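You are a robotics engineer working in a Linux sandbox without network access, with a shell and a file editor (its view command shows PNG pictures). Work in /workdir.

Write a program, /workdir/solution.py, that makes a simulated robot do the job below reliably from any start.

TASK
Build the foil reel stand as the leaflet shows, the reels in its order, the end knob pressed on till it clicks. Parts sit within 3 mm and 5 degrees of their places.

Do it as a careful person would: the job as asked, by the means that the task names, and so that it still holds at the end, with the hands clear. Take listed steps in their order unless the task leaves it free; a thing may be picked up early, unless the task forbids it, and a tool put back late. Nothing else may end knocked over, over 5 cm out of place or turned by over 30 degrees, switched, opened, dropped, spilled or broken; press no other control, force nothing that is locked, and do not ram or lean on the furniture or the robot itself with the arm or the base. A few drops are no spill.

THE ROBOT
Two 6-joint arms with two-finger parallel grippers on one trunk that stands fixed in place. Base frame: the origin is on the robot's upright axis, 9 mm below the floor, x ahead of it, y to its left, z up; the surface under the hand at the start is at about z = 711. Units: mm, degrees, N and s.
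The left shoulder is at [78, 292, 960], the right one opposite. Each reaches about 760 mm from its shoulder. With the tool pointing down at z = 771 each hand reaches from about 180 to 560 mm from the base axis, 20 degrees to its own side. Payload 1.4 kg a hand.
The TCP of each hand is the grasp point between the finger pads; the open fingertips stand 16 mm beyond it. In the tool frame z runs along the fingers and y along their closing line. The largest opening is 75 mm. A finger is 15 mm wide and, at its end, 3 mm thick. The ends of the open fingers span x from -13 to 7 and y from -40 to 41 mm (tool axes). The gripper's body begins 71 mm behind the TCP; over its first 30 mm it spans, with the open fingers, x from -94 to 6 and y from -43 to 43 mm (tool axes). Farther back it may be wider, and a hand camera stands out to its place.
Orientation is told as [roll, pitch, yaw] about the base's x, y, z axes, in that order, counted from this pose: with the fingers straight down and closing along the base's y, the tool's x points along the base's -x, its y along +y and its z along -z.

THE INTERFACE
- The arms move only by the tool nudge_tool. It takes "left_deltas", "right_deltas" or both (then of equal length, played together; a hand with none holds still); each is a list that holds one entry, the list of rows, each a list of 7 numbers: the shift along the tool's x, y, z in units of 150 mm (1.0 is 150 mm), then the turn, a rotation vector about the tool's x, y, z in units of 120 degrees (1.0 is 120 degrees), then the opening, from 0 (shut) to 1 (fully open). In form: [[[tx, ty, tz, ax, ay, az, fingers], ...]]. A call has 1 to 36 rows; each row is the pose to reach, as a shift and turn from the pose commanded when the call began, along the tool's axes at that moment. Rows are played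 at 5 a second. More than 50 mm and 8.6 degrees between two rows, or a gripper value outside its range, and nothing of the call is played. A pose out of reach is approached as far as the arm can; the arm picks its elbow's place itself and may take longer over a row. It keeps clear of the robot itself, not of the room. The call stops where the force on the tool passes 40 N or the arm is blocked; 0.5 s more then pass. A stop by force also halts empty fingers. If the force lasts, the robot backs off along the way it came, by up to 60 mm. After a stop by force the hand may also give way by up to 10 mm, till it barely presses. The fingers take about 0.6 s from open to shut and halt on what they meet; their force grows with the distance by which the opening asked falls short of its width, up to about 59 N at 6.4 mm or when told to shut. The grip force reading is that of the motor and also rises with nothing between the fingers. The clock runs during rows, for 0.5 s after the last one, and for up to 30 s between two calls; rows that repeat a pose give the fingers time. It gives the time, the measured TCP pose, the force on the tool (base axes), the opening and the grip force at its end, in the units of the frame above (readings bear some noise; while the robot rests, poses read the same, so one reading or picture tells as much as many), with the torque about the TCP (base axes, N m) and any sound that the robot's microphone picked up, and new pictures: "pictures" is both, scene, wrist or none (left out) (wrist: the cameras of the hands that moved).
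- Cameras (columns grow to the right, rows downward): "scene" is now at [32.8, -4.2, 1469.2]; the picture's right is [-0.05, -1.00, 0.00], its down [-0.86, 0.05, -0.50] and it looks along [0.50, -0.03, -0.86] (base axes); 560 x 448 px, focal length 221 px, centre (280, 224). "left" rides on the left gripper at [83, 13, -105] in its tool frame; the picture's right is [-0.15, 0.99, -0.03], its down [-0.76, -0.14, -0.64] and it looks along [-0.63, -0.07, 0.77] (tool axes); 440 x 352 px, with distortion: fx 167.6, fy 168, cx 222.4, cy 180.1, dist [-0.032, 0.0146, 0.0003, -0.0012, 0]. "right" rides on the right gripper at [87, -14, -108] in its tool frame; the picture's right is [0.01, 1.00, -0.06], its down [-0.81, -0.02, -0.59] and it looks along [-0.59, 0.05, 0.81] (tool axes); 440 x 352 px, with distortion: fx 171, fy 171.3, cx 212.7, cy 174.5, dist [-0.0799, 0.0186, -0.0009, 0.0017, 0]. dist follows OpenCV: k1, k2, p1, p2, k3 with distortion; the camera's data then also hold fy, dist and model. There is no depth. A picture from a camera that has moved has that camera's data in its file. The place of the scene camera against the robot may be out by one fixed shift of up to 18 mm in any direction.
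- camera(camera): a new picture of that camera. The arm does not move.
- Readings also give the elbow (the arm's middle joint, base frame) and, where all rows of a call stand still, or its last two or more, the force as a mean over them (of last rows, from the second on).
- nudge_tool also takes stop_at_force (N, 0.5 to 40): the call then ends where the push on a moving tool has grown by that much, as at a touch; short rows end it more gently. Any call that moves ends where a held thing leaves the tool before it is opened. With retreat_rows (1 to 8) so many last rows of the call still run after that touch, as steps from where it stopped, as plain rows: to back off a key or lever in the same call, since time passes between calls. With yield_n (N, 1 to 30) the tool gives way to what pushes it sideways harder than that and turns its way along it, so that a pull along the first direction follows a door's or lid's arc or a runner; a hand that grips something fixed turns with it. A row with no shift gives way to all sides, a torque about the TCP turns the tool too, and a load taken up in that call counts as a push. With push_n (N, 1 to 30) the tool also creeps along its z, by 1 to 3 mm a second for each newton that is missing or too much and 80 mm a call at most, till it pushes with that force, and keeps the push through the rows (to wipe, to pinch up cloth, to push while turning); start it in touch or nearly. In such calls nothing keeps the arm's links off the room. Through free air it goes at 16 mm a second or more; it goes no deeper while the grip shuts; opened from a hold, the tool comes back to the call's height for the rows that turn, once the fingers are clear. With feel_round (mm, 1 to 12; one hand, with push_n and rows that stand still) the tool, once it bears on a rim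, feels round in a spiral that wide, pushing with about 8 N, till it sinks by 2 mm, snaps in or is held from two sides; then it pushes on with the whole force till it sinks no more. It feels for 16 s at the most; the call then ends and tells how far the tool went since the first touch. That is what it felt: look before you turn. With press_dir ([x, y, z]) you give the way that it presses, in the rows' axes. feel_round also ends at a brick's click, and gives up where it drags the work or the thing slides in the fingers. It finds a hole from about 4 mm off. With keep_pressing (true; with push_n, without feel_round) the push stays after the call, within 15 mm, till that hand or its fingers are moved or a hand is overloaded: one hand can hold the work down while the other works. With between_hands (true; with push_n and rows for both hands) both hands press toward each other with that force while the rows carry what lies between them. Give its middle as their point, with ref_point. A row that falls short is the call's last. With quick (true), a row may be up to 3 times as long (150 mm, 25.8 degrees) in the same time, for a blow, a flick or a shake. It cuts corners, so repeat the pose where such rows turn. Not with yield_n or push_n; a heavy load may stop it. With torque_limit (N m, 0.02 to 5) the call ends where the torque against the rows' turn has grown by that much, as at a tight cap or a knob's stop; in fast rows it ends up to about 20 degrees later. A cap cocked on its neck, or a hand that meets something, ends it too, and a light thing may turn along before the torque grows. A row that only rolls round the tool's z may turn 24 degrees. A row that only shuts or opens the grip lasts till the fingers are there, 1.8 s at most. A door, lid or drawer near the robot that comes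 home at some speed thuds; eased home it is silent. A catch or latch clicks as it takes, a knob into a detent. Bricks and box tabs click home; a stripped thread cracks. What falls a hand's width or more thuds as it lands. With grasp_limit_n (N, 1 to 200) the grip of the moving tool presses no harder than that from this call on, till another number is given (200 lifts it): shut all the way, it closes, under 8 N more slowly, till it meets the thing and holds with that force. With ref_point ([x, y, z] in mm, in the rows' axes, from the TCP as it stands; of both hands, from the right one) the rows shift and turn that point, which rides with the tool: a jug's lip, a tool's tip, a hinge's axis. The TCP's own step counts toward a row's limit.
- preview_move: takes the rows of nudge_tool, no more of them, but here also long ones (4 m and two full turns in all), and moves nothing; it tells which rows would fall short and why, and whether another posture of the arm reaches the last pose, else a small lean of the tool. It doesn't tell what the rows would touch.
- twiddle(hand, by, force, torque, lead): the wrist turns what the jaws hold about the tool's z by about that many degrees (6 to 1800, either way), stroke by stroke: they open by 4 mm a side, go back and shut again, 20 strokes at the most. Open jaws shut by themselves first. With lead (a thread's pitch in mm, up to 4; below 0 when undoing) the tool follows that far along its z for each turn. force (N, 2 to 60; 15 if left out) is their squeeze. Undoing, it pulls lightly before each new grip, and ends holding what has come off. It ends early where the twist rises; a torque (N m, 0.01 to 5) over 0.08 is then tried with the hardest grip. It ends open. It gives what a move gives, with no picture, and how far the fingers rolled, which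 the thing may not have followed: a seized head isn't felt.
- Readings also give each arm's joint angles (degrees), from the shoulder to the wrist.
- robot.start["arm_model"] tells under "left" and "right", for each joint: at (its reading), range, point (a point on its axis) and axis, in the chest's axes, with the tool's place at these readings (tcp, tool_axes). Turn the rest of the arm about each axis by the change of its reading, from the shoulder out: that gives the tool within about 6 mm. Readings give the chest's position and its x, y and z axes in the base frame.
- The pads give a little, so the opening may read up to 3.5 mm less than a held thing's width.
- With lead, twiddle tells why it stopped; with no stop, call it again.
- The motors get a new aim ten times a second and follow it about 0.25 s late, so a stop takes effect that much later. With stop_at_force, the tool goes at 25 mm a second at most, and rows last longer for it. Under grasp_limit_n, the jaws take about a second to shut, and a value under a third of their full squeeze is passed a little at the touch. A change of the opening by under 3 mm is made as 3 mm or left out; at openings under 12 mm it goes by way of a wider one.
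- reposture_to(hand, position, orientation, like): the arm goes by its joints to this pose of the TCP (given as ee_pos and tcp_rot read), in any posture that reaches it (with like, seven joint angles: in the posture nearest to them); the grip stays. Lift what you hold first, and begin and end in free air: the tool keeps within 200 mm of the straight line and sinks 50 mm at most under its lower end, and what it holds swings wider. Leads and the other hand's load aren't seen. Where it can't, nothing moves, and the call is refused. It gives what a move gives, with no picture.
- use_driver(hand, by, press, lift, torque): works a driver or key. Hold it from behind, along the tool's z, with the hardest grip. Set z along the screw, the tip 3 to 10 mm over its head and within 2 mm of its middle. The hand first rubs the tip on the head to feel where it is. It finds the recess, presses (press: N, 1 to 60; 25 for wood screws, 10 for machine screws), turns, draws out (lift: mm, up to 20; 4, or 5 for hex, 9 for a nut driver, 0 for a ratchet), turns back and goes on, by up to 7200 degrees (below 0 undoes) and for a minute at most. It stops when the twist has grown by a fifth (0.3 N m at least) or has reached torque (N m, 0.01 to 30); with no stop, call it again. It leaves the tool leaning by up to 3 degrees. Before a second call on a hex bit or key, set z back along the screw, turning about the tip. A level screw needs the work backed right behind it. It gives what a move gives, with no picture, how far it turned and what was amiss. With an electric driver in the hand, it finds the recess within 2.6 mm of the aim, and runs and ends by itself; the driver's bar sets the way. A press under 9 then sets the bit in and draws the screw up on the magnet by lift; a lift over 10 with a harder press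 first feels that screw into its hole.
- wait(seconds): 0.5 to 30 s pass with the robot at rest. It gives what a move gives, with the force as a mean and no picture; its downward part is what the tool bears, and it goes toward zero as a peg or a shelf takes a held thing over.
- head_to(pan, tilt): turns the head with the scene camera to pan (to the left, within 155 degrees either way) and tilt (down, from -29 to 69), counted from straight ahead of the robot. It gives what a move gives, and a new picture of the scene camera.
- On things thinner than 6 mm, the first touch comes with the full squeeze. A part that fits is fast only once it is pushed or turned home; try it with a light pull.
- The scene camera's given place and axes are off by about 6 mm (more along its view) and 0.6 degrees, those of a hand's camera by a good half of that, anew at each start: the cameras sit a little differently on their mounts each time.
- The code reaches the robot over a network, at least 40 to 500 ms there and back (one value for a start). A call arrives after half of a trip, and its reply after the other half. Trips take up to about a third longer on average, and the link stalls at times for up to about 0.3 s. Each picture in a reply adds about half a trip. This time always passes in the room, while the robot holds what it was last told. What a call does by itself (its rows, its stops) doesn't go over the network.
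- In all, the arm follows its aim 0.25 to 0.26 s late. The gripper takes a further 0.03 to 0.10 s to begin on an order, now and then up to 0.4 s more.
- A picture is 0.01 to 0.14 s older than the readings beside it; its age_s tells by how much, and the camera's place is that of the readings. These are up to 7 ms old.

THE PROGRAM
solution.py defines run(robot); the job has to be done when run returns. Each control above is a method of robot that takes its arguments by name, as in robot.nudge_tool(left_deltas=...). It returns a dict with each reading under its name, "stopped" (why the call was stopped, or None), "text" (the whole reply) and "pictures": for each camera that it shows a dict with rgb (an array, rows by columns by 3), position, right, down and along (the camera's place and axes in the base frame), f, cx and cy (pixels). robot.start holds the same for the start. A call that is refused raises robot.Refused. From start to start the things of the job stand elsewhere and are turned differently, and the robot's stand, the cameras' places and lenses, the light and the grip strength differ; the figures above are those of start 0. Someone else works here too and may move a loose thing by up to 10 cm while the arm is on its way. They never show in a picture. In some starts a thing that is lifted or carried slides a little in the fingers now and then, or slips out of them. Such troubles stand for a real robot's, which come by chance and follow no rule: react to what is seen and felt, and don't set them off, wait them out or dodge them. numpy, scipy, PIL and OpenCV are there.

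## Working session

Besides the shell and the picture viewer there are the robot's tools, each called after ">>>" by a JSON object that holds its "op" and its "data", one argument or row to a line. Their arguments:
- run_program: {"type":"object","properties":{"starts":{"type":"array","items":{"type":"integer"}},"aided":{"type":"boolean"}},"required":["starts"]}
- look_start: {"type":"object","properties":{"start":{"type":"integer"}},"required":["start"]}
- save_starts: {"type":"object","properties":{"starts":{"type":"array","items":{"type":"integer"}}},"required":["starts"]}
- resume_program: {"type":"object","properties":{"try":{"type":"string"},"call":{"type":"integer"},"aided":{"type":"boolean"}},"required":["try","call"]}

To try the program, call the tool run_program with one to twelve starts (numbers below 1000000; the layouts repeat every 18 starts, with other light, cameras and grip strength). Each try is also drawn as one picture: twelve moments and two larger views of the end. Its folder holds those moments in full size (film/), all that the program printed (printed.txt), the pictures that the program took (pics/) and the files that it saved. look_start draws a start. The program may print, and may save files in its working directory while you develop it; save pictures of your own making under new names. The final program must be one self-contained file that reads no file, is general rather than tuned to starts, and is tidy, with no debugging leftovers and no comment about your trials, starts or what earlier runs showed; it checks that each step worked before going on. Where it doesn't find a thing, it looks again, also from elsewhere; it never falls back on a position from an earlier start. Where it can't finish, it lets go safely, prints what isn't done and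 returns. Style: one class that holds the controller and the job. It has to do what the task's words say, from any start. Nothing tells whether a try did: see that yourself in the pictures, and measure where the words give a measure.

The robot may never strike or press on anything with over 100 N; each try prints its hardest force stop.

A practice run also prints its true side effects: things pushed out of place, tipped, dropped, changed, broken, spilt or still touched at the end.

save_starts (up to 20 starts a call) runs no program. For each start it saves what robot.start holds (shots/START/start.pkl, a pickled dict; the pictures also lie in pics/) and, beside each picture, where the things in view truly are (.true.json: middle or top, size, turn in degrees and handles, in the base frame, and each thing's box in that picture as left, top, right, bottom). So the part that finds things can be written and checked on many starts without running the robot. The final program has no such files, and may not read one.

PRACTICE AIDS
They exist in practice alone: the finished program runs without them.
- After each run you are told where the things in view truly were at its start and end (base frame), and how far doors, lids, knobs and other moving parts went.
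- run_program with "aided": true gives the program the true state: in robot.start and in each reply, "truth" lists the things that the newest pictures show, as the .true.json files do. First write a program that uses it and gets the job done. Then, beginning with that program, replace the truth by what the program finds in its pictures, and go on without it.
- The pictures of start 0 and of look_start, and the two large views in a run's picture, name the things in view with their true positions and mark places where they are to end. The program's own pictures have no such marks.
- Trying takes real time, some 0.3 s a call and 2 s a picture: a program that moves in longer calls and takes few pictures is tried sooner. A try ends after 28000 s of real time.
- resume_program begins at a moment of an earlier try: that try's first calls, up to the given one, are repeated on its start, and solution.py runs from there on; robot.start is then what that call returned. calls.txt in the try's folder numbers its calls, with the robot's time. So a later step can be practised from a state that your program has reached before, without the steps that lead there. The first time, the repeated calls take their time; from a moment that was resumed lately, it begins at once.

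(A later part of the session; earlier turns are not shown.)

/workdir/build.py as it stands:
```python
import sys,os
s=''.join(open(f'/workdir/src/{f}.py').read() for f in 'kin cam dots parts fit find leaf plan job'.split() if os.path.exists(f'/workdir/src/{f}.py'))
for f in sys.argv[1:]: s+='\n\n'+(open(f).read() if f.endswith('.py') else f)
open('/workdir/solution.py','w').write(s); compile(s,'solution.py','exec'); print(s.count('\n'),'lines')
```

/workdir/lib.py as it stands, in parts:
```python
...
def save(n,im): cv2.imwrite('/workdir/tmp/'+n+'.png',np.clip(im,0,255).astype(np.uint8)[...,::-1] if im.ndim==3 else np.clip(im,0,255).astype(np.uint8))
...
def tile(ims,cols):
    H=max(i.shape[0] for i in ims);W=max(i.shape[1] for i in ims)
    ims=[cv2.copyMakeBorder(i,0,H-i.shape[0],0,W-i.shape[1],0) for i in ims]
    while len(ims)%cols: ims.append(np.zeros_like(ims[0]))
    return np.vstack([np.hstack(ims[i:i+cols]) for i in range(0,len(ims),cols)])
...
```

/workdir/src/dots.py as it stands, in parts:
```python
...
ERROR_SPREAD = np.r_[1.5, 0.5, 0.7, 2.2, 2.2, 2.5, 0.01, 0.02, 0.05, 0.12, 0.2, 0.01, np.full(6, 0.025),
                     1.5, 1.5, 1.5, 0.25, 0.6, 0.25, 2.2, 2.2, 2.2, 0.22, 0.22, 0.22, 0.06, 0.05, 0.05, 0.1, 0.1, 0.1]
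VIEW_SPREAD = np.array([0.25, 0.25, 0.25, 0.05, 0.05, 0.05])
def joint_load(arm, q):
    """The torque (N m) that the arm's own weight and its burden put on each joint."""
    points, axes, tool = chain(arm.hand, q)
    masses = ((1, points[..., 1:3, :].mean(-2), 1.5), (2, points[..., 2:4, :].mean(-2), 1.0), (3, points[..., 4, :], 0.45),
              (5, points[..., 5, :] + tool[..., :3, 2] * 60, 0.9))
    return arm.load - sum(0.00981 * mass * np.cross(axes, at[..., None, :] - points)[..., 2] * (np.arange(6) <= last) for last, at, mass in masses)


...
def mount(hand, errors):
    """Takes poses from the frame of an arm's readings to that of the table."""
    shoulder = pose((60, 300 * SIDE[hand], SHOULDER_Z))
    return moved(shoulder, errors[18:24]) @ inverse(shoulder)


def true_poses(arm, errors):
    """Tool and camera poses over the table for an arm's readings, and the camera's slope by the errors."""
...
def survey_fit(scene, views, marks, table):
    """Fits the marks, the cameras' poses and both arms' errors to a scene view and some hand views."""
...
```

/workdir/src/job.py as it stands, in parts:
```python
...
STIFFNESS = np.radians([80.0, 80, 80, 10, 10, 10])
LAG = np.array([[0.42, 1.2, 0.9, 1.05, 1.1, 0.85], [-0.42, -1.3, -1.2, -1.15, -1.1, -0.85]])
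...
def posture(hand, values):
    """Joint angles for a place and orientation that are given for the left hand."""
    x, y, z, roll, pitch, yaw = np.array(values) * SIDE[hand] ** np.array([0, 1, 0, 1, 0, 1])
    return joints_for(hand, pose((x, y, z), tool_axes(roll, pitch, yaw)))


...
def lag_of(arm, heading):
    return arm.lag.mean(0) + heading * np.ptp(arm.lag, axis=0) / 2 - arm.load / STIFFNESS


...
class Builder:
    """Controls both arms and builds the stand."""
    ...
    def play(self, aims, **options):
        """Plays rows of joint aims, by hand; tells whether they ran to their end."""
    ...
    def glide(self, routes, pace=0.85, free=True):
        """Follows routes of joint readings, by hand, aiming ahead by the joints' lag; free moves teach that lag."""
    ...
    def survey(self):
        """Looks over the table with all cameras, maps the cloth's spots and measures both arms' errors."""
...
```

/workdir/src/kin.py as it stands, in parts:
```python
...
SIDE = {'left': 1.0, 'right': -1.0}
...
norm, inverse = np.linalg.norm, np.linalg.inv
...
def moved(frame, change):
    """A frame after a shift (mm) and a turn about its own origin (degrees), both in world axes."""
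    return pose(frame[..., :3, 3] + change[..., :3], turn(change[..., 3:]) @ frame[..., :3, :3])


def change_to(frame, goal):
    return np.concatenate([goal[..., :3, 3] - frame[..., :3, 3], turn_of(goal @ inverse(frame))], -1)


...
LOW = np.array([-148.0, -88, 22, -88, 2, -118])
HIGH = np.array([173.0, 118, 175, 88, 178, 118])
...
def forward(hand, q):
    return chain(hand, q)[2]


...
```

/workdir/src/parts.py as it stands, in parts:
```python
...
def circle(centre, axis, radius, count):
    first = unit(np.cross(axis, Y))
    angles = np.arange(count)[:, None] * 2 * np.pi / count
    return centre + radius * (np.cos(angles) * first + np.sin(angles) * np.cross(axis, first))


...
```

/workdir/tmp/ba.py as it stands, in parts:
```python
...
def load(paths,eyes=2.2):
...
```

>>> {"op": "run_program", "data": {
  "starts": [17]
}}

```text
start 17: the program ran to its end; ended at 157 s after 132 calls; force stops 0; side effects: none; picture: runs/010_start17/film.png
truly, at the start (base frame, mm): reel stand base middle [499.0, -58.0, 707.0], turned -80.0 degrees; stand cheek middle [466.0, 203.0, 750.0], turned -90.0 degrees; stand cheek middle [468.0, 136.0, 750.0], turned -92.0 degrees; copper foil reel middle [312.0, 118.0, 726.0], turned -114.0 degrees; silver foil reel middle [311.0, 242.0, 726.0], turned 85.0 degrees; red foil reel middle [312.0, 56.0, 726.0], turned -114.0 degrees; dark foil reel middle [311.0, 180.0, 726.0], turned -118.0 degrees; steel spindle middle [285.0, -280.0, 713.0], turned -1.0 degrees; top bar middle [417.0, -330.0, 701.0], turned -16.0 degrees; blue end knob middle [283.0, -77.0, 709.0], turned -90.0 degrees; leaflet middle [692.0, -127.0, 834.0], turned -92.0 degrees
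truly, at the end (base frame, mm): reel stand base middle [499.0, -58.0, 707.0], turned -80.0 degrees; stand cheek middle [466.0, 203.0, 750.0], turned -90.0 degrees; stand cheek middle [468.0, 136.0, 750.0], turned -92.0 degrees; copper foil reel middle [312.0, 118.0, 726.0], turned -114.0 degrees; silver foil reel middle [311.0, 242.0, 726.0], turned 85.0 degrees; red foil reel middle [312.0, 56.0, 726.0], turned -114.0 degrees; dark foil reel middle [311.0, 180.0, 726.0], turned -118.0 degrees; steel spindle middle [285.0, -280.0, 713.0], turned -1.0 degrees; top bar middle [417.0, -330.0, 701.0], turned -16.0 degrees; blue end knob middle [283.0, -77.0, 709.0], turned -90.0 degrees; leaflet middle [692.0, -127.0, 834.0], turned -92.0 degrees
[[ 0.49  1.44  0.98  1.33  1.16  1.11]
 [-0.41 -1.4  -1.39 -1.3  -1.19 -0.97]] [[ 0.47  1.24  0.92  1.1   1.3   0.84]
 [-0.58 -1.34 -1.19 -1.16 -1.21 -0.95]]
glide [ 1.06 -0.69 -1.4  -0.07  0.17  0.05]
0 2 0 [-0.81  0.86 -0.86  0.09  0.15  0.03]
1 2 1.1 [-0.79  0.57 -0.74 -0.09  0.16  0.04]
2 12 1.0 [ 0.21  1.72 -0.09  0.05 -0.05  0.12]
3 15 1.6 [-0.97  0.51 -0.27  0.08 -0.04 -0.05]
glide [-0.6  -0.56 -2.07  0.01 -0.18 -0.08]
4 2 0 [-0.96  0.51 -0.46  0.04 -0.05 -0.06]
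5 4 1.0 [-1.14  0.43 -0.46 -0.06  0.11 -0.13]
6 6 1.2 [-0.18  1.34 -0.47 -0.09  0.12  0.19]
7 15 1.6 [-0.67  0.38 -0.6   0.09 -0.07 -0.05]
glide [ 0.58 -0.38 -1.5   0.14 -0.13 -0.12]
8 2 0 [-0.78  0.54 -0.87  0.02  0.05 -0.05]
9 5 0.7 [-1.26  0.65 -0.11  0.22  0.06 -0.03]
10 1 1.2 [-1.14  0.77 -0.06  0.15  0.07 -0.08]
11 4 0.8 [ 0.04  1.55 -0.5   0.06 -0.04  0.1 ]
glide [ 0.14 -1.26 -0.64 -0.29  0.08  0.2 ]
12 2 0 [ 0.25  1.49 -0.55  0.05 -0.07  0.1 ]
13 6 1.2 [-0.39  1.46 -0.32  0.04  0.25  0.15]
14 5 1.1 [-0.28  1.7   0.09  0.09  0.03  0.22]
15 10 0.9 [-0.63  0.66 -0.6  -0.09  0.13  0.04]
[[0.69 2.44 1.78 1.5  1.83 1.24]
 [1.06 2.98 1.35 2.42 1.77 1.3 ]]
```

```bash
cd /workdir && cat > tmp/t.py <<'E'
from lib import *
log,plog,arm=pickle.load(open('runs/010_start17/log.pkl','rb'))
for q,aim,sl,P,F in log:
    arm.q=q; arm.slack=sl*0; _,cam,S=true_poses(arm,arm.errors); d=change_to(cam,P)
    J=S[:,30:]; W=inverse(2*inverse(F)+np.diag(VIEW_SPREAD**2)*.2); dq=np.linalg.solve(J.T@W@J,J.T@W@d)
    print(dq,sl.round(1),(aim-q-arm.lag.mean(0)).round(1))
print()
for j in (0,1,2,3,4):
  out=[]
  for q,aims,q2 in plog:
    r=aims.get('left')
    if len(r)==3 and len(aims)==1:
        p=r[1,j]-r[0,j]; d=q2['left'][j]-q['left'][j]
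        if p or abs(d)>.04: out.append('%.1f:%.2f'%(p,d))
  print(j,*out)
E
./py tmp/t.py
```

```text
[ 0.03 -0.1   0.33 -0.05 -0.07 -0.01] [-0.4  1.   1.  -1.   0.5  0.1] [-0.2  1.8  0.8 -1.2 -0.2  0.1]
[-0.09 -0.13  0.37 -0.12 -0.03 -0.04] [ 0.2  1.   0.1 -1.  -1.   0.9] [-0.1  0.1  0.1 -0.1 -0.1  0. ]
[-0.13 -0.14  0.37 -0.16 -0.08 -0.04] [-0.5 -0.8 -1.  -0.   1.  -1. ] [ 0.   0.   0.2 -0.2 -0.   0.1]
[-0.09 -0.19  0.43 -0.16 -0.03 -0.09] [ 0.7 -0.1 -1.  -0.3  0.9  0.9] [ 0.1  0.1  0.1 -0.2  0.  -0. ]
[-0.1  -0.25  0.39 -0.15 -0.08 -0.09] [ 0.8  1.   1.  -1.   1.   0.9] [ 0.1  1.5  1.5 -1.8  0.1 -0. ]
[-0.04 -0.18  0.39 -0.12  0.    0.01] [ 0.5  0.8  0.3 -0.8 -1.  -1. ] [-0.   0.   0.1 -0.1  0.1  0. ]
[-0.05 -0.16  0.38 -0.11 -0.01 -0.07] [-0.8  0.8 -0.2 -0.9 -1.   1. ] [-0.   0.   0.1 -0.1 -0.  -0. ]
[-0.09 -0.15  0.35 -0.12 -0.01 -0.03] [ 0.7  0.6 -0.6 -1.   0.9  0. ] [ 0.   0.   0.1 -0.1 -0.  -0.1]
[-0.18 -0.14  0.34 -0.15 -0.07 -0.06] [ 1.   1.   1.  -1.   0.4  0.3] [ 0.1  1.7  1.1 -1.5  0.3 -0.1]
[-0.13 -0.12  0.33 -0.04  0.02 -0.06] [ 1.  -0.9  0.9  0.2  1.   1. ] [-0.  -0.   0.   0.  -0.1 -0.1]
[-0.15 -0.13  0.32 -0.08 -0.06 -0.07] [ 1.  -0.7  1.   0.3  1.   0.1] [-0.   0.1  0.  -0.  -0.  -0. ]
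[-0.09 -0.2   0.41 -0.16 -0.05 -0.03] [-0.5  1.  -1.  -0.6  0.8 -1. ] [-0.1 -0.1  0.1 -0.1  0.   0. ]
[-0.17 -0.18  0.28 -0.13  0.04 -0.03] [-0.1  1.   1.  -1.   0.2 -1. ] [-0.1  1.6  1.  -1.5 -0.4  0.3]
[-0.08 -0.12  0.33 -0.1   0.   -0.03] [-0.6  1.  -0.8  0.9 -0.9  0.1] [ 0.1 -0.  -0.   0.   0.1  0. ]
[-0.15 -0.2   0.43 -0.2  -0.07 -0.07] [-0.3 -0.7 -0.7  1.   1.   1. ] [-0.   0.  -0.  -0.  -0.  -0.1]
[-0.15 -0.14  0.38 -0.16 -0.02 -0.03] [ 0.5  1.  -0.7 -0.4 -1.   0.4] [-0.  -0.   0.  -0.   0.  -0.1]

0 -0.1:-0.28 0.0:0.04 0.0:0.07 -1.7:-0.41 -1.3:-0.07 0.0:0.08 0.0:-0.07 0.0:0.07 0.0:0.04 1.6:0.53 0.0:0.09 0.0:0.08 0.0:-0.05 0.0:0.05 0.0:-0.05 0.1:-0.04 0.0:-0.11 -1.7:-0.45 -1.6:-0.38 0.0:-0.05 0.0:0.05 0.0:-0.08 1.2:0.13 1.3:0.25 0.0:0.05 0.0:0.04 0.0:0.04 1.5:0.37 0.0:0.08 -1.5:-0.25 -1.5:-0.31 0.0:0.06 0.0:-0.07 -1.7:-0.27 -1.4:-0.05 0.0:0.06 0.0:-0.14 0.0:-0.15 0.0:0.12 0.0:0.05 0.0:0.10
1 -1.2:-2.50 2.8:0.24 2.9:0.45 -2.4:-0.04 -2.4:-0.01 -2.5:-0.00 -2.6:0.04 -2.8:0.01 -2.9:-0.05 -3.0:0.01 -3.0:0.01 -3.2:-0.01 -3.3:-0.11 -3.5:-0.17 0.0:0.04 -3.3:-0.06 0.0:0.05 -1.5:-3.26 0.0:-0.07 2.2:0.01 2.3:0.09 0.0:-0.05 2.5:0.15 -0.9:-2.07 -3.3:-0.14 0.0:0.07 -3.3:-0.00 -3.3:-0.04 -3.4:-0.01 2.3:0.01 -3.5:-0.01 -3.6:-0.16 2.4:0.21 2.4:0.11 2.8:0.02 3.0:0.16 2.8:0.11 3.3:0.44 -3.5:-0.15 0.0:0.04 -4.3:-0.70 2.8:0.41 -3.3:-0.15 -3.3:-0.15 2.4:-0.01 2.6:0.02 2.7:0.07 2.6:0.10
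2 -2.0:-5.03 0.0:-0.06 0.0:0.06 0.0:-0.07 0.0:0.07 0.0:0.04 -2.0:-0.19 0.0:-0.06 -1.3:-3.24 -2.4:-0.21 -2.0:-0.38 -2.3:-5.31 0.0:-0.05 0.0:-0.05 0.0:-0.04 -2.5:-0.95 0.0:-0.06 0.0:0.09 0.0:0.05 0.0:-0.04
3 3.1:7.30 -2.9:-0.45 -2.6:-0.11 -2.5:-0.32 2.1:0.00 2.3:0.30 0.0:0.11 -2.1:-0.00 -2.2:-0.07 0.0:0.05 -2.2:-0.05 -2.3:-0.11 0.0:0.07 3.2:0.51 2.4:0.12 2.2:0.31 -2.5:-0.13 -2.5:-0.47 2.2:0.30 1.8:-0.01 2.0:-0.00 2.0:0.01 2.1:0.22 -2.2:-0.05 -2.3:-0.11 -2.2:0.00 -2.3:0.01 -2.4:0.00 2.6:6.04 -3.5:-0.64 -2.8:-0.28 2.3:0.34 1.9:0.30 -2.6:-0.05 -2.7:-0.24 -2.5:-0.09 3.5:7.98 2.3:0.33 1.9:0.24 0.0:-0.07 -3.0:-0.20 -3.0:-0.26 0.0:0.04 -3.7:-0.46 2.1:0.23 2.1:0.22 1.7:0.07 2.0:0.11 1.9:0.14 1.8:0.13 3.6:1.10 -2.9:-0.13 -2.9:-0.26 0.0:0.05
4 -0.1:0.11 -2.3:-0.27 -2.0:-0.05 2.6:0.41 2.2:0.20 -3.0:-0.52 -3.1:-0.61 2.2:0.19 2.2:0.11 2.2:0.22 0.0:-0.09 2.0:0.08 2.0:0.13 0.1:-0.00 2.0:0.34 -2.3:-0.25 -2.2:-0.13 -2.1:-0.17 2.1:0.11 -2.1:-0.12 -2.1:-0.08 -2.0:-0.04 0.0:0.06 -2.6:-0.52 2.1:0.10 2.3:0.25 2.1:0.06 2.1:0.02 2.2:0.10 0.1:0.20 2.1:0.09 2.5:0.31 2.1:0.09 2.3:0.20 -2.1:-0.20 -1.9:-0.08 0.0:0.08 0.0:-0.07 0.0:0.06 0.0:-0.05 0.0:0.09 2.4:0.21 2.4:0.30 -2.2:-0.12 -2.3:-0.22 -2.2:-0.26 -2.1:-0.13 -2.0:-0.10 0.0:-0.04
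```

```bash
cd /workdir && cat > tmp/e3.py <<'E'
import pickle
def run(robot):
    b=Builder(robot); V=b.survey(); rng=np.random.default_rng(0); log=[]
    for k in range(26):
        Q={}
        for h in SIDE:
            while True:
                v=rng.uniform((330,170,880,-35,-35,-100),(500,330,930,35,25,60)); q=posture(h,v); T=forward(h,q)
                if (q>LOW+10).all() and (q<HIGH-10).all() and (T@b.arms[h].eye)[2,2]<-.55: break
            Q[h]=[q]
        b.glide(Q)
        for i in range(3):
            b.play({h:[a.q+lag_of(a,rng.uniform(-.8,.8,6))]*2 for h,a in b.arms.items()})
            log+=[(h,k,a.q,a.aim,b.reply[h+'_mean force'],b.reply[h+'_ft_torque']) for h,a in b.arms.items()]
        V+=[v for v in map(b.hand_view,b.arms.values()) if v.match]
    for v in V: v.rgb=v.even=v.opponent=None
    print(len(V),[a.sure for a in b.arms.values()]); pickle.dump((V,log,b.marks,b.arms),open('log.pkl','wb'))
E
python3 build.py tmp/e3.py
```

```text
1211 lines
```

>>> {"op": "run_program", "data": {
  "starts": [17,3,9]
}}

```text
start 17: the program crashed; ended at 41 s after 24 calls; force stops 0; side effects: none; picture: runs/011_start17/film.png
truly, at the start (base frame, mm): reel stand base middle [499.0, -58.0, 707.0], turned -80.0 degrees; stand cheek middle [466.0, 203.0, 750.0], turned -90.0 degrees; stand cheek middle [468.0, 136.0, 750.0], turned -92.0 degrees; copper foil reel middle [312.0, 118.0, 726.0], turned -114.0 degrees; silver foil reel middle [311.0, 242.0, 726.0], turned 85.0 degrees; red foil reel middle [312.0, 56.0, 726.0], turned -114.0 degrees; dark foil reel middle [311.0, 180.0, 726.0], turned -118.0 degrees; steel spindle middle [285.0, -280.0, 713.0], turned -1.0 degrees; top bar middle [417.0, -330.0, 701.0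], turned -16.0 degrees; blue end knob middle [283.0, -77.0, 709.0], turned -90.0 degrees; leaflet middle [692.0, -127.0, 834.0], turned -92.0 degrees
truly, at the end (base frame, mm): reel stand base middle [499.0, -58.0, 707.0], turned -80.0 degrees; stand cheek middle [466.0, 203.0, 750.0], turned -90.0 degrees; stand cheek middle [468.0, 136.0, 750.0], turned -92.0 degrees; copper foil reel middle [312.0, 118.0, 726.0], turned -114.0 degrees; silver foil reel middle [311.0, 242.0, 726.0], turned 85.0 degrees; red foil reel middle [312.0, 56.0, 726.0], turned -114.0 degrees; dark foil reel middle [311.0, 180.0, 726.0], turned -118.0 degrees; steel spindle middle [285.0, -280.0, 713.0], turned -1.0 degrees; top bar middle [417.0, -330.0, 701.0], turned -16.0 degrees; blue end knob middle [283.0, -77.0, 709.0], turned -90.0 degrees; leaflet middle [692.0, -127.0, 834.0], turned -92.0 degrees
Traceback (most recent call last):
  File "solution.py", line 1208, in run
    log+=[(h,k,a.q,a.aim,b.reply[h+'_mean force'],b.reply[h+'_ft_torque']) for h,a in b.arms.items()]
                         ~~~~~~~^^^^^^^^^^^^^^^^^
KeyError: 'left_mean force'

start 3: the program crashed; ended at 53 s after 24 calls; force stops 0; side effects: none; picture: runs/011_start3/film.png
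truly, at the start (base frame, mm): reel stand base middle [499.0, 123.0, 716.0], turned 88.0 degrees; stand cheek middle [447.0, 383.0, 760.0], turned -76.0 degrees; stand cheek middle [463.0, 316.0, 760.0], turned -76.0 degrees; red foil reel middle [332.0, 202.0, 735.0], turned -75.0 degrees; silver foil reel middle [287.0, 383.0, 735.0], turned -74.0 degrees; copper foil reel middle [317.0, 262.0, 735.0], turned -74.0 degrees; dark foil reel middle [302.0, 323.0, 735.0], turned -74.0 degrees; steel spindle middle [384.0, -131.0, 722.0], turned 7.0 degrees; top bar middle [504.0, -120.0, 710.0], turned -30.0 degrees; blue end knob middle [334.0, 67.0, 718.0], turned 104.0 degrees
truly, at the end (base frame, mm): reel stand base middle [499.0, 123.0, 716.0], turned 88.0 degrees; stand cheek middle [447.0, 383.0, 760.0], turned -76.0 degrees; stand cheek middle [463.0, 316.0, 760.0], turned -76.0 degrees; red foil reel middle [332.0, 202.0, 735.0], turned -75.0 degrees; silver foil reel middle [287.0, 383.0, 735.0], turned -74.0 degrees; copper foil reel middle [317.0, 262.0, 735.0], turned -74.0 degrees; dark foil reel middle [302.0, 323.0, 735.0], turned -74.0 degrees; steel spindle middle [384.0, -131.0, 722.0], turned 7.0 degrees; top bar middle [504.0, -120.0, 710.0], turned -30.0 degrees; blue end knob middle [334.0, 67.0, 718.0], turned 104.0 degrees; leaflet middle [744.0, 181.0, 835.0], turned -71.0 degrees
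Traceback (most recent call last):
  File "solution.py", line 1208, in run
    log+=[(h,k,a.q,a.aim,b.reply[h+'_mean force'],b.reply[h+'_ft_torque']) for h,a in b.arms.items()]
                         ~~~~~~~^^^^^^^^^^^^^^^^^
KeyError: 'left_mean force'

start 9: the program crashed; ended at 39 s after 24 calls; force stops 0; side effects: none; picture: runs/011_start9/film.png
truly, at the start (base frame, mm): reel stand base middle [523.0, 21.0, 726.0], turned -75.0 degrees; stand cheek middle [494.0, 269.0, 771.0], turned -85.0 degrees; stand cheek middle [501.0, 200.0, 771.0], turned -85.0 degrees; copper foil reel middle [348.0, 169.0, 745.0], turned 75.0 degrees; silver foil reel middle [336.0, 292.0, 745.0], turned 104.0 degrees; red foil reel middle [354.0, 107.0, 745.0], turned 73.0 degrees; dark foil reel middle [342.0, 230.0, 745.0], turned 73.0 degrees; steel spindle middle [356.0, -230.0, 732.0], turned -174.0 degrees; top bar middle [581.0, -260.0, 720.0], turned -65.0 degrees; blue end knob middle [337.0, -27.0, 728.0], turned 175.0 degrees
truly, at the end (base frame, mm): reel stand base middle [523.0, 21.0, 726.0], turned -75.0 degrees; stand cheek middle [494.0, 269.0, 771.0], turned -85.0 degrees; stand cheek middle [501.0, 200.0, 771.0], turned -85.0 degrees; copper foil reel middle [348.0, 169.0, 745.0], turned 75.0 degrees; silver foil reel middle [336.0, 292.0, 745.0], turned 104.0 degrees; red foil reel middle [354.0, 107.0, 745.0], turned 73.0 degrees; dark foil reel middle [342.0, 230.0, 745.0], turned 73.0 degrees; steel spindle middle [356.0, -230.0, 732.0], turned -174.0 degrees; top bar middle [581.0, -260.0, 720.0], turned -65.0 degrees; blue end knob middle [337.0, -27.0, 728.0], turned 175.0 degrees; leaflet middle [763.0, 16.0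, 850.0], turned -80.0 degrees
Traceback (most recent call last):
  File "solution.py", line 1208, in run
    log+=[(h,k,a.q,a.aim,b.reply[h+'_mean force'],b.reply[h+'_ft_torque']) for h,a in b.arms.items()]
                         ~~~~~~~^^^^^^^^^^^^^^^^^
KeyError: 'left_mean force'
```

```bash
cd /workdir && sed -i "s/_mean force/_force/" tmp/e3.py && python3 build.py tmp/e3.py
```

```text
1211 lines
```

>>> {"op": "run_program", "data": {
  "starts": [17,9]
}}

```text
start 17: the program ran to its end; ended at 224 s after 178 calls; force stops 0; side effects: none; picture: runs/012_start17/film.png
truly, at the start (base frame, mm): reel stand base middle [499.0, -58.0, 707.0], turned -80.0 degrees; stand cheek middle [466.0, 203.0, 750.0], turned -90.0 degrees; stand cheek middle [468.0, 136.0, 750.0], turned -92.0 degrees; copper foil reel middle [312.0, 118.0, 726.0], turned -114.0 degrees; silver foil reel middle [311.0, 242.0, 726.0], turned 85.0 degrees; red foil reel middle [312.0, 56.0, 726.0], turned -114.0 degrees; dark foil reel middle [311.0, 180.0, 726.0], turned -118.0 degrees; steel spindle middle [285.0, -280.0, 713.0], turned -1.0 degrees; top bar middle [417.0, -330.0, 701.0], turned -16.0 degrees; blue end knob middle [283.0, -77.0, 709.0], turned -90.0 degrees; leaflet middle [692.0, -127.0, 834.0], turned -92.0 degrees
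truly, at the end (base frame, mm): reel stand base middle [499.0, -58.0, 707.0], turned -80.0 degrees; stand cheek middle [466.0, 203.0, 750.0], turned -90.0 degrees; stand cheek middle [468.0, 136.0, 750.0], turned -92.0 degrees; copper foil reel middle [312.0, 118.0, 726.0], turned -114.0 degrees; silver foil reel middle [311.0, 242.0, 726.0], turned 85.0 degrees; red foil reel middle [312.0, 56.0, 726.0], turned -114.0 degrees; dark foil reel middle [311.0, 180.0, 726.0], turned -118.0 degrees; steel spindle middle [285.0, -280.0, 713.0], turned -1.0 degrees; top bar middle [417.0, -330.0, 701.0], turned -16.0 degrees; blue end knob middle [283.0, -77.0, 709.0], turned -90.0 degrees; leaflet middle [692.0, -127.0, 834.0], turned -92.0 degrees
65 [True, True]

start 9: the program ran to its end; ended at 198 s after 178 calls; force stops 0; side effects: none; picture: runs/012_start9/film.png
truly, at the start (base frame, mm): reel stand base middle [523.0, 21.0, 726.0], turned -75.0 degrees; stand cheek middle [494.0, 269.0, 771.0], turned -85.0 degrees; stand cheek middle [501.0, 200.0, 771.0], turned -85.0 degrees; copper foil reel middle [348.0, 169.0, 745.0], turned 75.0 degrees; silver foil reel middle [336.0, 292.0, 745.0], turned 104.0 degrees; red foil reel middle [354.0, 107.0, 745.0], turned 73.0 degrees; dark foil reel middle [342.0, 230.0, 745.0], turned 73.0 degrees; steel spindle middle [356.0, -230.0, 732.0], turned -174.0 degrees; top bar middle [581.0, -260.0, 720.0], turned -65.0 degrees; blue end knob middle [337.0, -27.0, 728.0], turned 175.0 degrees
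truly, at the end (base frame, mm): reel stand base middle [523.0, 21.0, 726.0], turned -75.0 degrees; stand cheek middle [494.0, 269.0, 771.0], turned -85.0 degrees; stand cheek middle [501.0, 200.0, 771.0], turned -85.0 degrees; copper foil reel middle [348.0, 169.0, 745.0], turned 75.0 degrees; silver foil reel middle [336.0, 292.0, 745.0], turned 104.0 degrees; red foil reel middle [354.0, 107.0, 745.0], turned 73.0 degrees; dark foil reel middle [342.0, 230.0, 745.0], turned 73.0 degrees; steel spindle middle [356.0, -230.0, 732.0], turned -174.0 degrees; top bar middle [581.0, -260.0, 720.0], turned -65.0 degrees; blue end knob middle [337.0, -27.0, 728.0], turned 175.0 degrees; leaflet middle [763.0, 16.0, 850.0], turned -80.0 degrees
65 [True, True]
```

```bash
cd /workdir && cat > tmp/t.py <<'E'
from lib import *
from scipy.optimize import least_squares
import matplotlib; matplotlib.use('Agg')
E
python3 -c "import matplotlib" ; cat > tmp/t.py <<'E'
from lib import *
from scipy.optimize import least_squares
ims=[]
for s in (17,9):
  V,log,marks,arms=pickle.load(open(f'runs/012_start{s}/log.pkl','rb'))
  for h in SIDE:
    L=[l for l in log if l[0]==h]; A=np.array([[L[i+1][2]-L[i][2],(L[i+1][3]-L[i+1][2])-(L[i][3]-L[i][2])] for i in range(len(L)-1) if L[i][1]==L[i+1][1]])
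    print(s,h,'dq/dlag',((A[:,0]*A[:,1]).sum(0)/(A[:,1]**2).sum(0)).round(3),np.median(np.abs(A[:,0]),0).round(3))
  marks,found=survey_fit(V[0],V[1:],marks,711)
  for h in SIDE:
    W=[v for v in V[1:] if v.state.hand==h]; arm=arms[h]
    q=np.array([v.state.q for v in W]); d=np.array([v.state.aim-v.state.q for v in W]); P=np.array([v.pose for v in W]); sl=np.array([v.state.slack for v in W])
    Lw=np.array([np.linalg.cholesky(inverse(inverse(v.match.firmness)+np.diag(VIEW_SPREAD**2)*.3)).T for v in W]); G=joint_load(arm,q)
    def res(p,mode,raw=False):
        e=p[:30]; tau=G-STIFFNESS*d
        if mode=='old': b=e[:6]+e[6:12]*G-e[12:18]*sl
        elif mode[0]=='t': b=e[:6]+e[6:12]*tau+e[12:18]*np.tanh(tau/(STIFFNESS*mode[1]))
        elif mode[0]=='n': b=e[:6]+e[6:12]*tau+e[12:18]*np.tanh(tau/(mode[1]))
        elif mode[0]=='d': b=e[:6]+e[6:12]*tau-e[12:18]*np.tanh(d/mode[1])
        r=change_to(mount(h,e)@forward(h,q+b)@moved(arm.eye,e[24:30]),P)
        return r if raw else np.r_[(Lw@r[...,None]).ravel(),(e-e0)/ERROR_SPREAD[:30]*np.r_[np.ones(6),np.full(12,.03),np.ones(12)]]
    e0=found[h][0][:30].copy()
    for mode in ('old',('t',.2),('t',.5),('t',1),('n',.1),('n',.3),('n',.6),('d',.5)):
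        r=least_squares(res,e0,args=(mode,),loss='soft_l1',f_scale=2); print(mode,round(r.cost),r.x[6:12].round(3),r.x[12:18],res(r.x,mode,1).std(0)[:3])
E
./py tmp/t.py
```

```text
17 left dq/dlag [0.38 0.06 0.03 0.09 0.07 0.07] [0.04 0.04 0.02 0.03 0.03 0.03]
17 right dq/dlag [ 0.41  0.06 -0.01  0.08  0.08  0.08] [0.09 0.05 0.05 0.08 0.06 0.05]
old 168 [ 0.04  0.04 -0.01  0.46  0.63  0.5 ] [0.18 0.05 0.03 0.06 0.05 0.01] [0.23 0.19 0.21]
('t', 0.2) 193 [-0.01  0.03  0.02  0.24  0.18 -0.32] [0.19 0.16 0.07 0.08 0.12 0.08] [0.2  0.33 0.14]
('t', 0.5) 184 [-0.61  0.03  0.02  0.2   0.03 -0.61] [0.81 0.16 0.06 0.11 0.15 0.13] [0.19 0.33 0.14]
('t', 1) 199 [-1.8   0.03  0.03  0.13 -0.28 -1.21] [ 3.15  0.39 -0.04  0.15  0.27  0.31] [0.18 0.34 0.15]
('n', 0.1) 197 [ 0.15  0.03  0.03  0.19  0.01 -0.81] [0.08 0.17 0.05 0.11 0.17 0.18] [0.19 0.37 0.15]
('n', 0.3) 192 [-0.03  0.03  0.03  0.04 -1.05 -0.46] [0.2  0.15 0.02 0.23 0.64 0.23] [0.18 0.34 0.15]
('n', 0.6) 200 [-0.43  0.03  0.03 -0.29 -2.72  0.3 ] [ 0.59  0.15  0.01  0.57  2.13 -0.05] [0.19 0.33 0.16]
('d', 0.5) 221 [-0.67  0.04  0.04  0.36  0.73 -0.6 ] [ 0.86 -0.02 -0.03  0.   -0.05  0.13] [0.25 0.31 0.18]
old 303 [ 0.04  0.05 -0.    0.64  0.54  0.5 ] [0.17 0.06 0.02 0.07 0.1  0.01] [0.27 0.26 0.24]
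('t', 0.2) 328 [ 0.14  0.05  0.01  0.31  0.36 -1.91] [ 0.13 -0.13  0.1   0.11  0.07  0.12] [0.26 0.47 0.24]
('t', 0.5) 323 [-0.07  0.05  0.02  0.24  0.21 -3.08] [ 0.38 -0.11  0.09  0.15  0.11  0.31] [0.25 0.48 0.24]
('t', 1) 337 [-0.55  0.05  0.02  0.15 -0.11 -2.65] [ 1.35 -0.13  0.07  0.2   0.22  0.4 ] [0.25 0.48 0.24]
('n', 0.1) 317 [ 0.18  0.05  0.02  0.22  0.13 -3.22] [ 0.09 -0.12  0.09  0.16  0.13  0.36] [0.26 0.47 0.24]
('n', 0.3) 323 [ 0.08  0.05  0.02  0.02 -0.79  0.13] [ 0.17 -0.14  0.08  0.3   0.53 -0.22] [0.26 0.47 0.24]
('n', 0.6) 332 [-0.05  0.05  0.03 -0.45 -2.73  0.36] [ 0.33 -0.14  0.05  0.78  2.15 -0.58] [0.26 0.47 0.25]
('d', 0.5) 362 [-0.09  0.06 -0.03  0.68  0.81 -3.25] [ 0.41 -0.01  0.06 -0.03 -0.05  0.33] [0.32 0.46 0.24]
9 left dq/dlag [0.28 0.05 0.05 0.05 0.11 0.08] [0.06 0.04 0.04 0.03 0.04 0.03]
9 right dq/dlag [0.55 0.04 0.05 0.07 0.09 0.08] [0.08 0.03 0.02 0.06 0.07 0.04]
old 151 [0.04 0.05 0.05 0.4  0.86 0.5 ] [0.19 0.05 0.02 0.02 0.05 0.03] [0.18 0.13 0.19]
('t', 0.2) 166 [0.13 0.04 0.01 0.28 0.5  0.05] [0.11 0.15 0.03 0.08 0.07 0.03] [0.15 0.3  0.13]
('t', 0.5) 170 [-0.16  0.04  0.02  0.25  0.42 -0.07] [0.42 0.15 0.02 0.09 0.1  0.05] [0.15 0.31 0.13]
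('t', 1) 179 [-0.51  0.04  0.02  0.21  0.16 -0.03] [ 1.23  0.15 -0.12  0.11  0.2   0.06] [0.16 0.31 0.13]
('n', 0.1) 168 [ 0.21  0.04  0.02  0.24  0.4  -0.15] [0.06 0.15 0.01 0.1  0.11 0.06] [0.16 0.3  0.13]
('n', 0.3) 177 [ 0.12  0.04  0.02  0.15 -0.53  0.26] [ 0.11  0.15  0.    0.15  0.51 -0.  ] [0.16 0.31 0.13]
('n', 0.6) 185 [-0.07  0.04  0.02 -0.06 -2.4   0.42] [ 0.3   0.14  0.    0.37  2.07 -0.11] [0.16 0.31 0.14]
('d', 0.5) 183 [-0.27  0.04  0.02  0.4   0.99 -0.15] [ 0.51 -0.02 -0.01 -0.02 -0.06  0.07] [0.19 0.3  0.14]
old 268 [0.04 0.04 0.02 0.39 0.76 0.5 ] [ 0.17  0.02  0.    0.05  0.09 -0.  ] [0.23 0.25 0.2 ]
('t', 0.2) 317 [ 0.2   0.03  0.02  0.28  0.38 -0.86] [0.06 0.12 0.03 0.05 0.08 0.1 ] [0.24 0.4  0.24]
('t', 0.5) 305 [ 0.05  0.02  0.02  0.15  0.27 -1.44] [0.22 0.13 0.04 0.1  0.11 0.22] [0.23 0.4  0.24]
('t', 1) 300 [-0.1   0.02  0.02  0.03  0.09 -2.49] [0.6  0.07 0.35 0.17 0.18 0.53] [0.21 0.4  0.23]
('n', 0.1) 298 [ 0.2   0.03  0.02  0.12  0.21 -1.62] [0.05 0.12 0.04 0.12 0.13 0.27] [0.22 0.39 0.24]
('n', 0.3) 306 [ 0.18  0.02  0.02 -0.12 -0.31 -2.6 ] [0.07 0.12 0.03 0.27 0.39 0.82] [0.2  0.38 0.23]
('n', 0.6) 309 [ 0.09  0.02  0.02 -0.59 -1.47  0.17] [ 0.16  0.12  0.01  0.74  1.39 -0.23] [0.2  0.38 0.23]
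('d', 0.5) 310 [ 0.14  0.04  0.04  0.41  0.81 -1.4 ] [ 0.14 -0.03 -0.02 -0.01 -0.06  0.2 ] [0.26 0.4  0.21]Traceback (most recent call last):
  File "<string>", line 1, in <module>
    import matplotlib
ModuleNotFoundError: No module named 'matplotlib'
```

```bash
cd /workdir && cat > tmp/t2.py <<'E'
from lib import *
ims=[]
for s in (17,9):
  V,log,marks,arms=pickle.load(open(f'runs/012_start{s}/log.pkl','rb'))
  marks,found=survey_fit(V[0],V[1:],marks,711)
  for h in SIDE:
    im=np.full((300,400,3),255,np.uint8); f=lambda d,b:(int(200+d*250),int(150-b*400))
    for x in np.arange(-.6,.61,.2): cv2.line(im,f(x,-1),f(x,1),(200,200,200)); cv2.line(im,f(-1,x/2),f(1,x/2),(200,200,200))
    for v in V[1:]:
        if v.state.hand!=h: continue
        a=v.state; sl=a.slack[0]; d=a.aim-a.q; a.slack=np.r_[0,((d-LAG.mean(0))/np.ptp(LAG,axis=0)*2)[1:]]
        _,cam,S=true_poses(a,found[h][0]); r=change_to(cam,v.pose)
        J=S[:,30:]; W=inverse(2*inverse(v.match.firmness)+np.diag(VIEW_SPREAD**2)*.2); dq=np.linalg.solve(J.T@W@J+np.diag([0,1,1,1,1,1])*200,J.T@W@r)
        cv2.circle(im,f(d[0],-dq[0]),4,(int(127+127*sl),0,int(127-127*sl)),-1)
    ims.append(im)
save('a',tile(ims,2))
E
./py tmp/t2.py
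```

```text
(no output)
```

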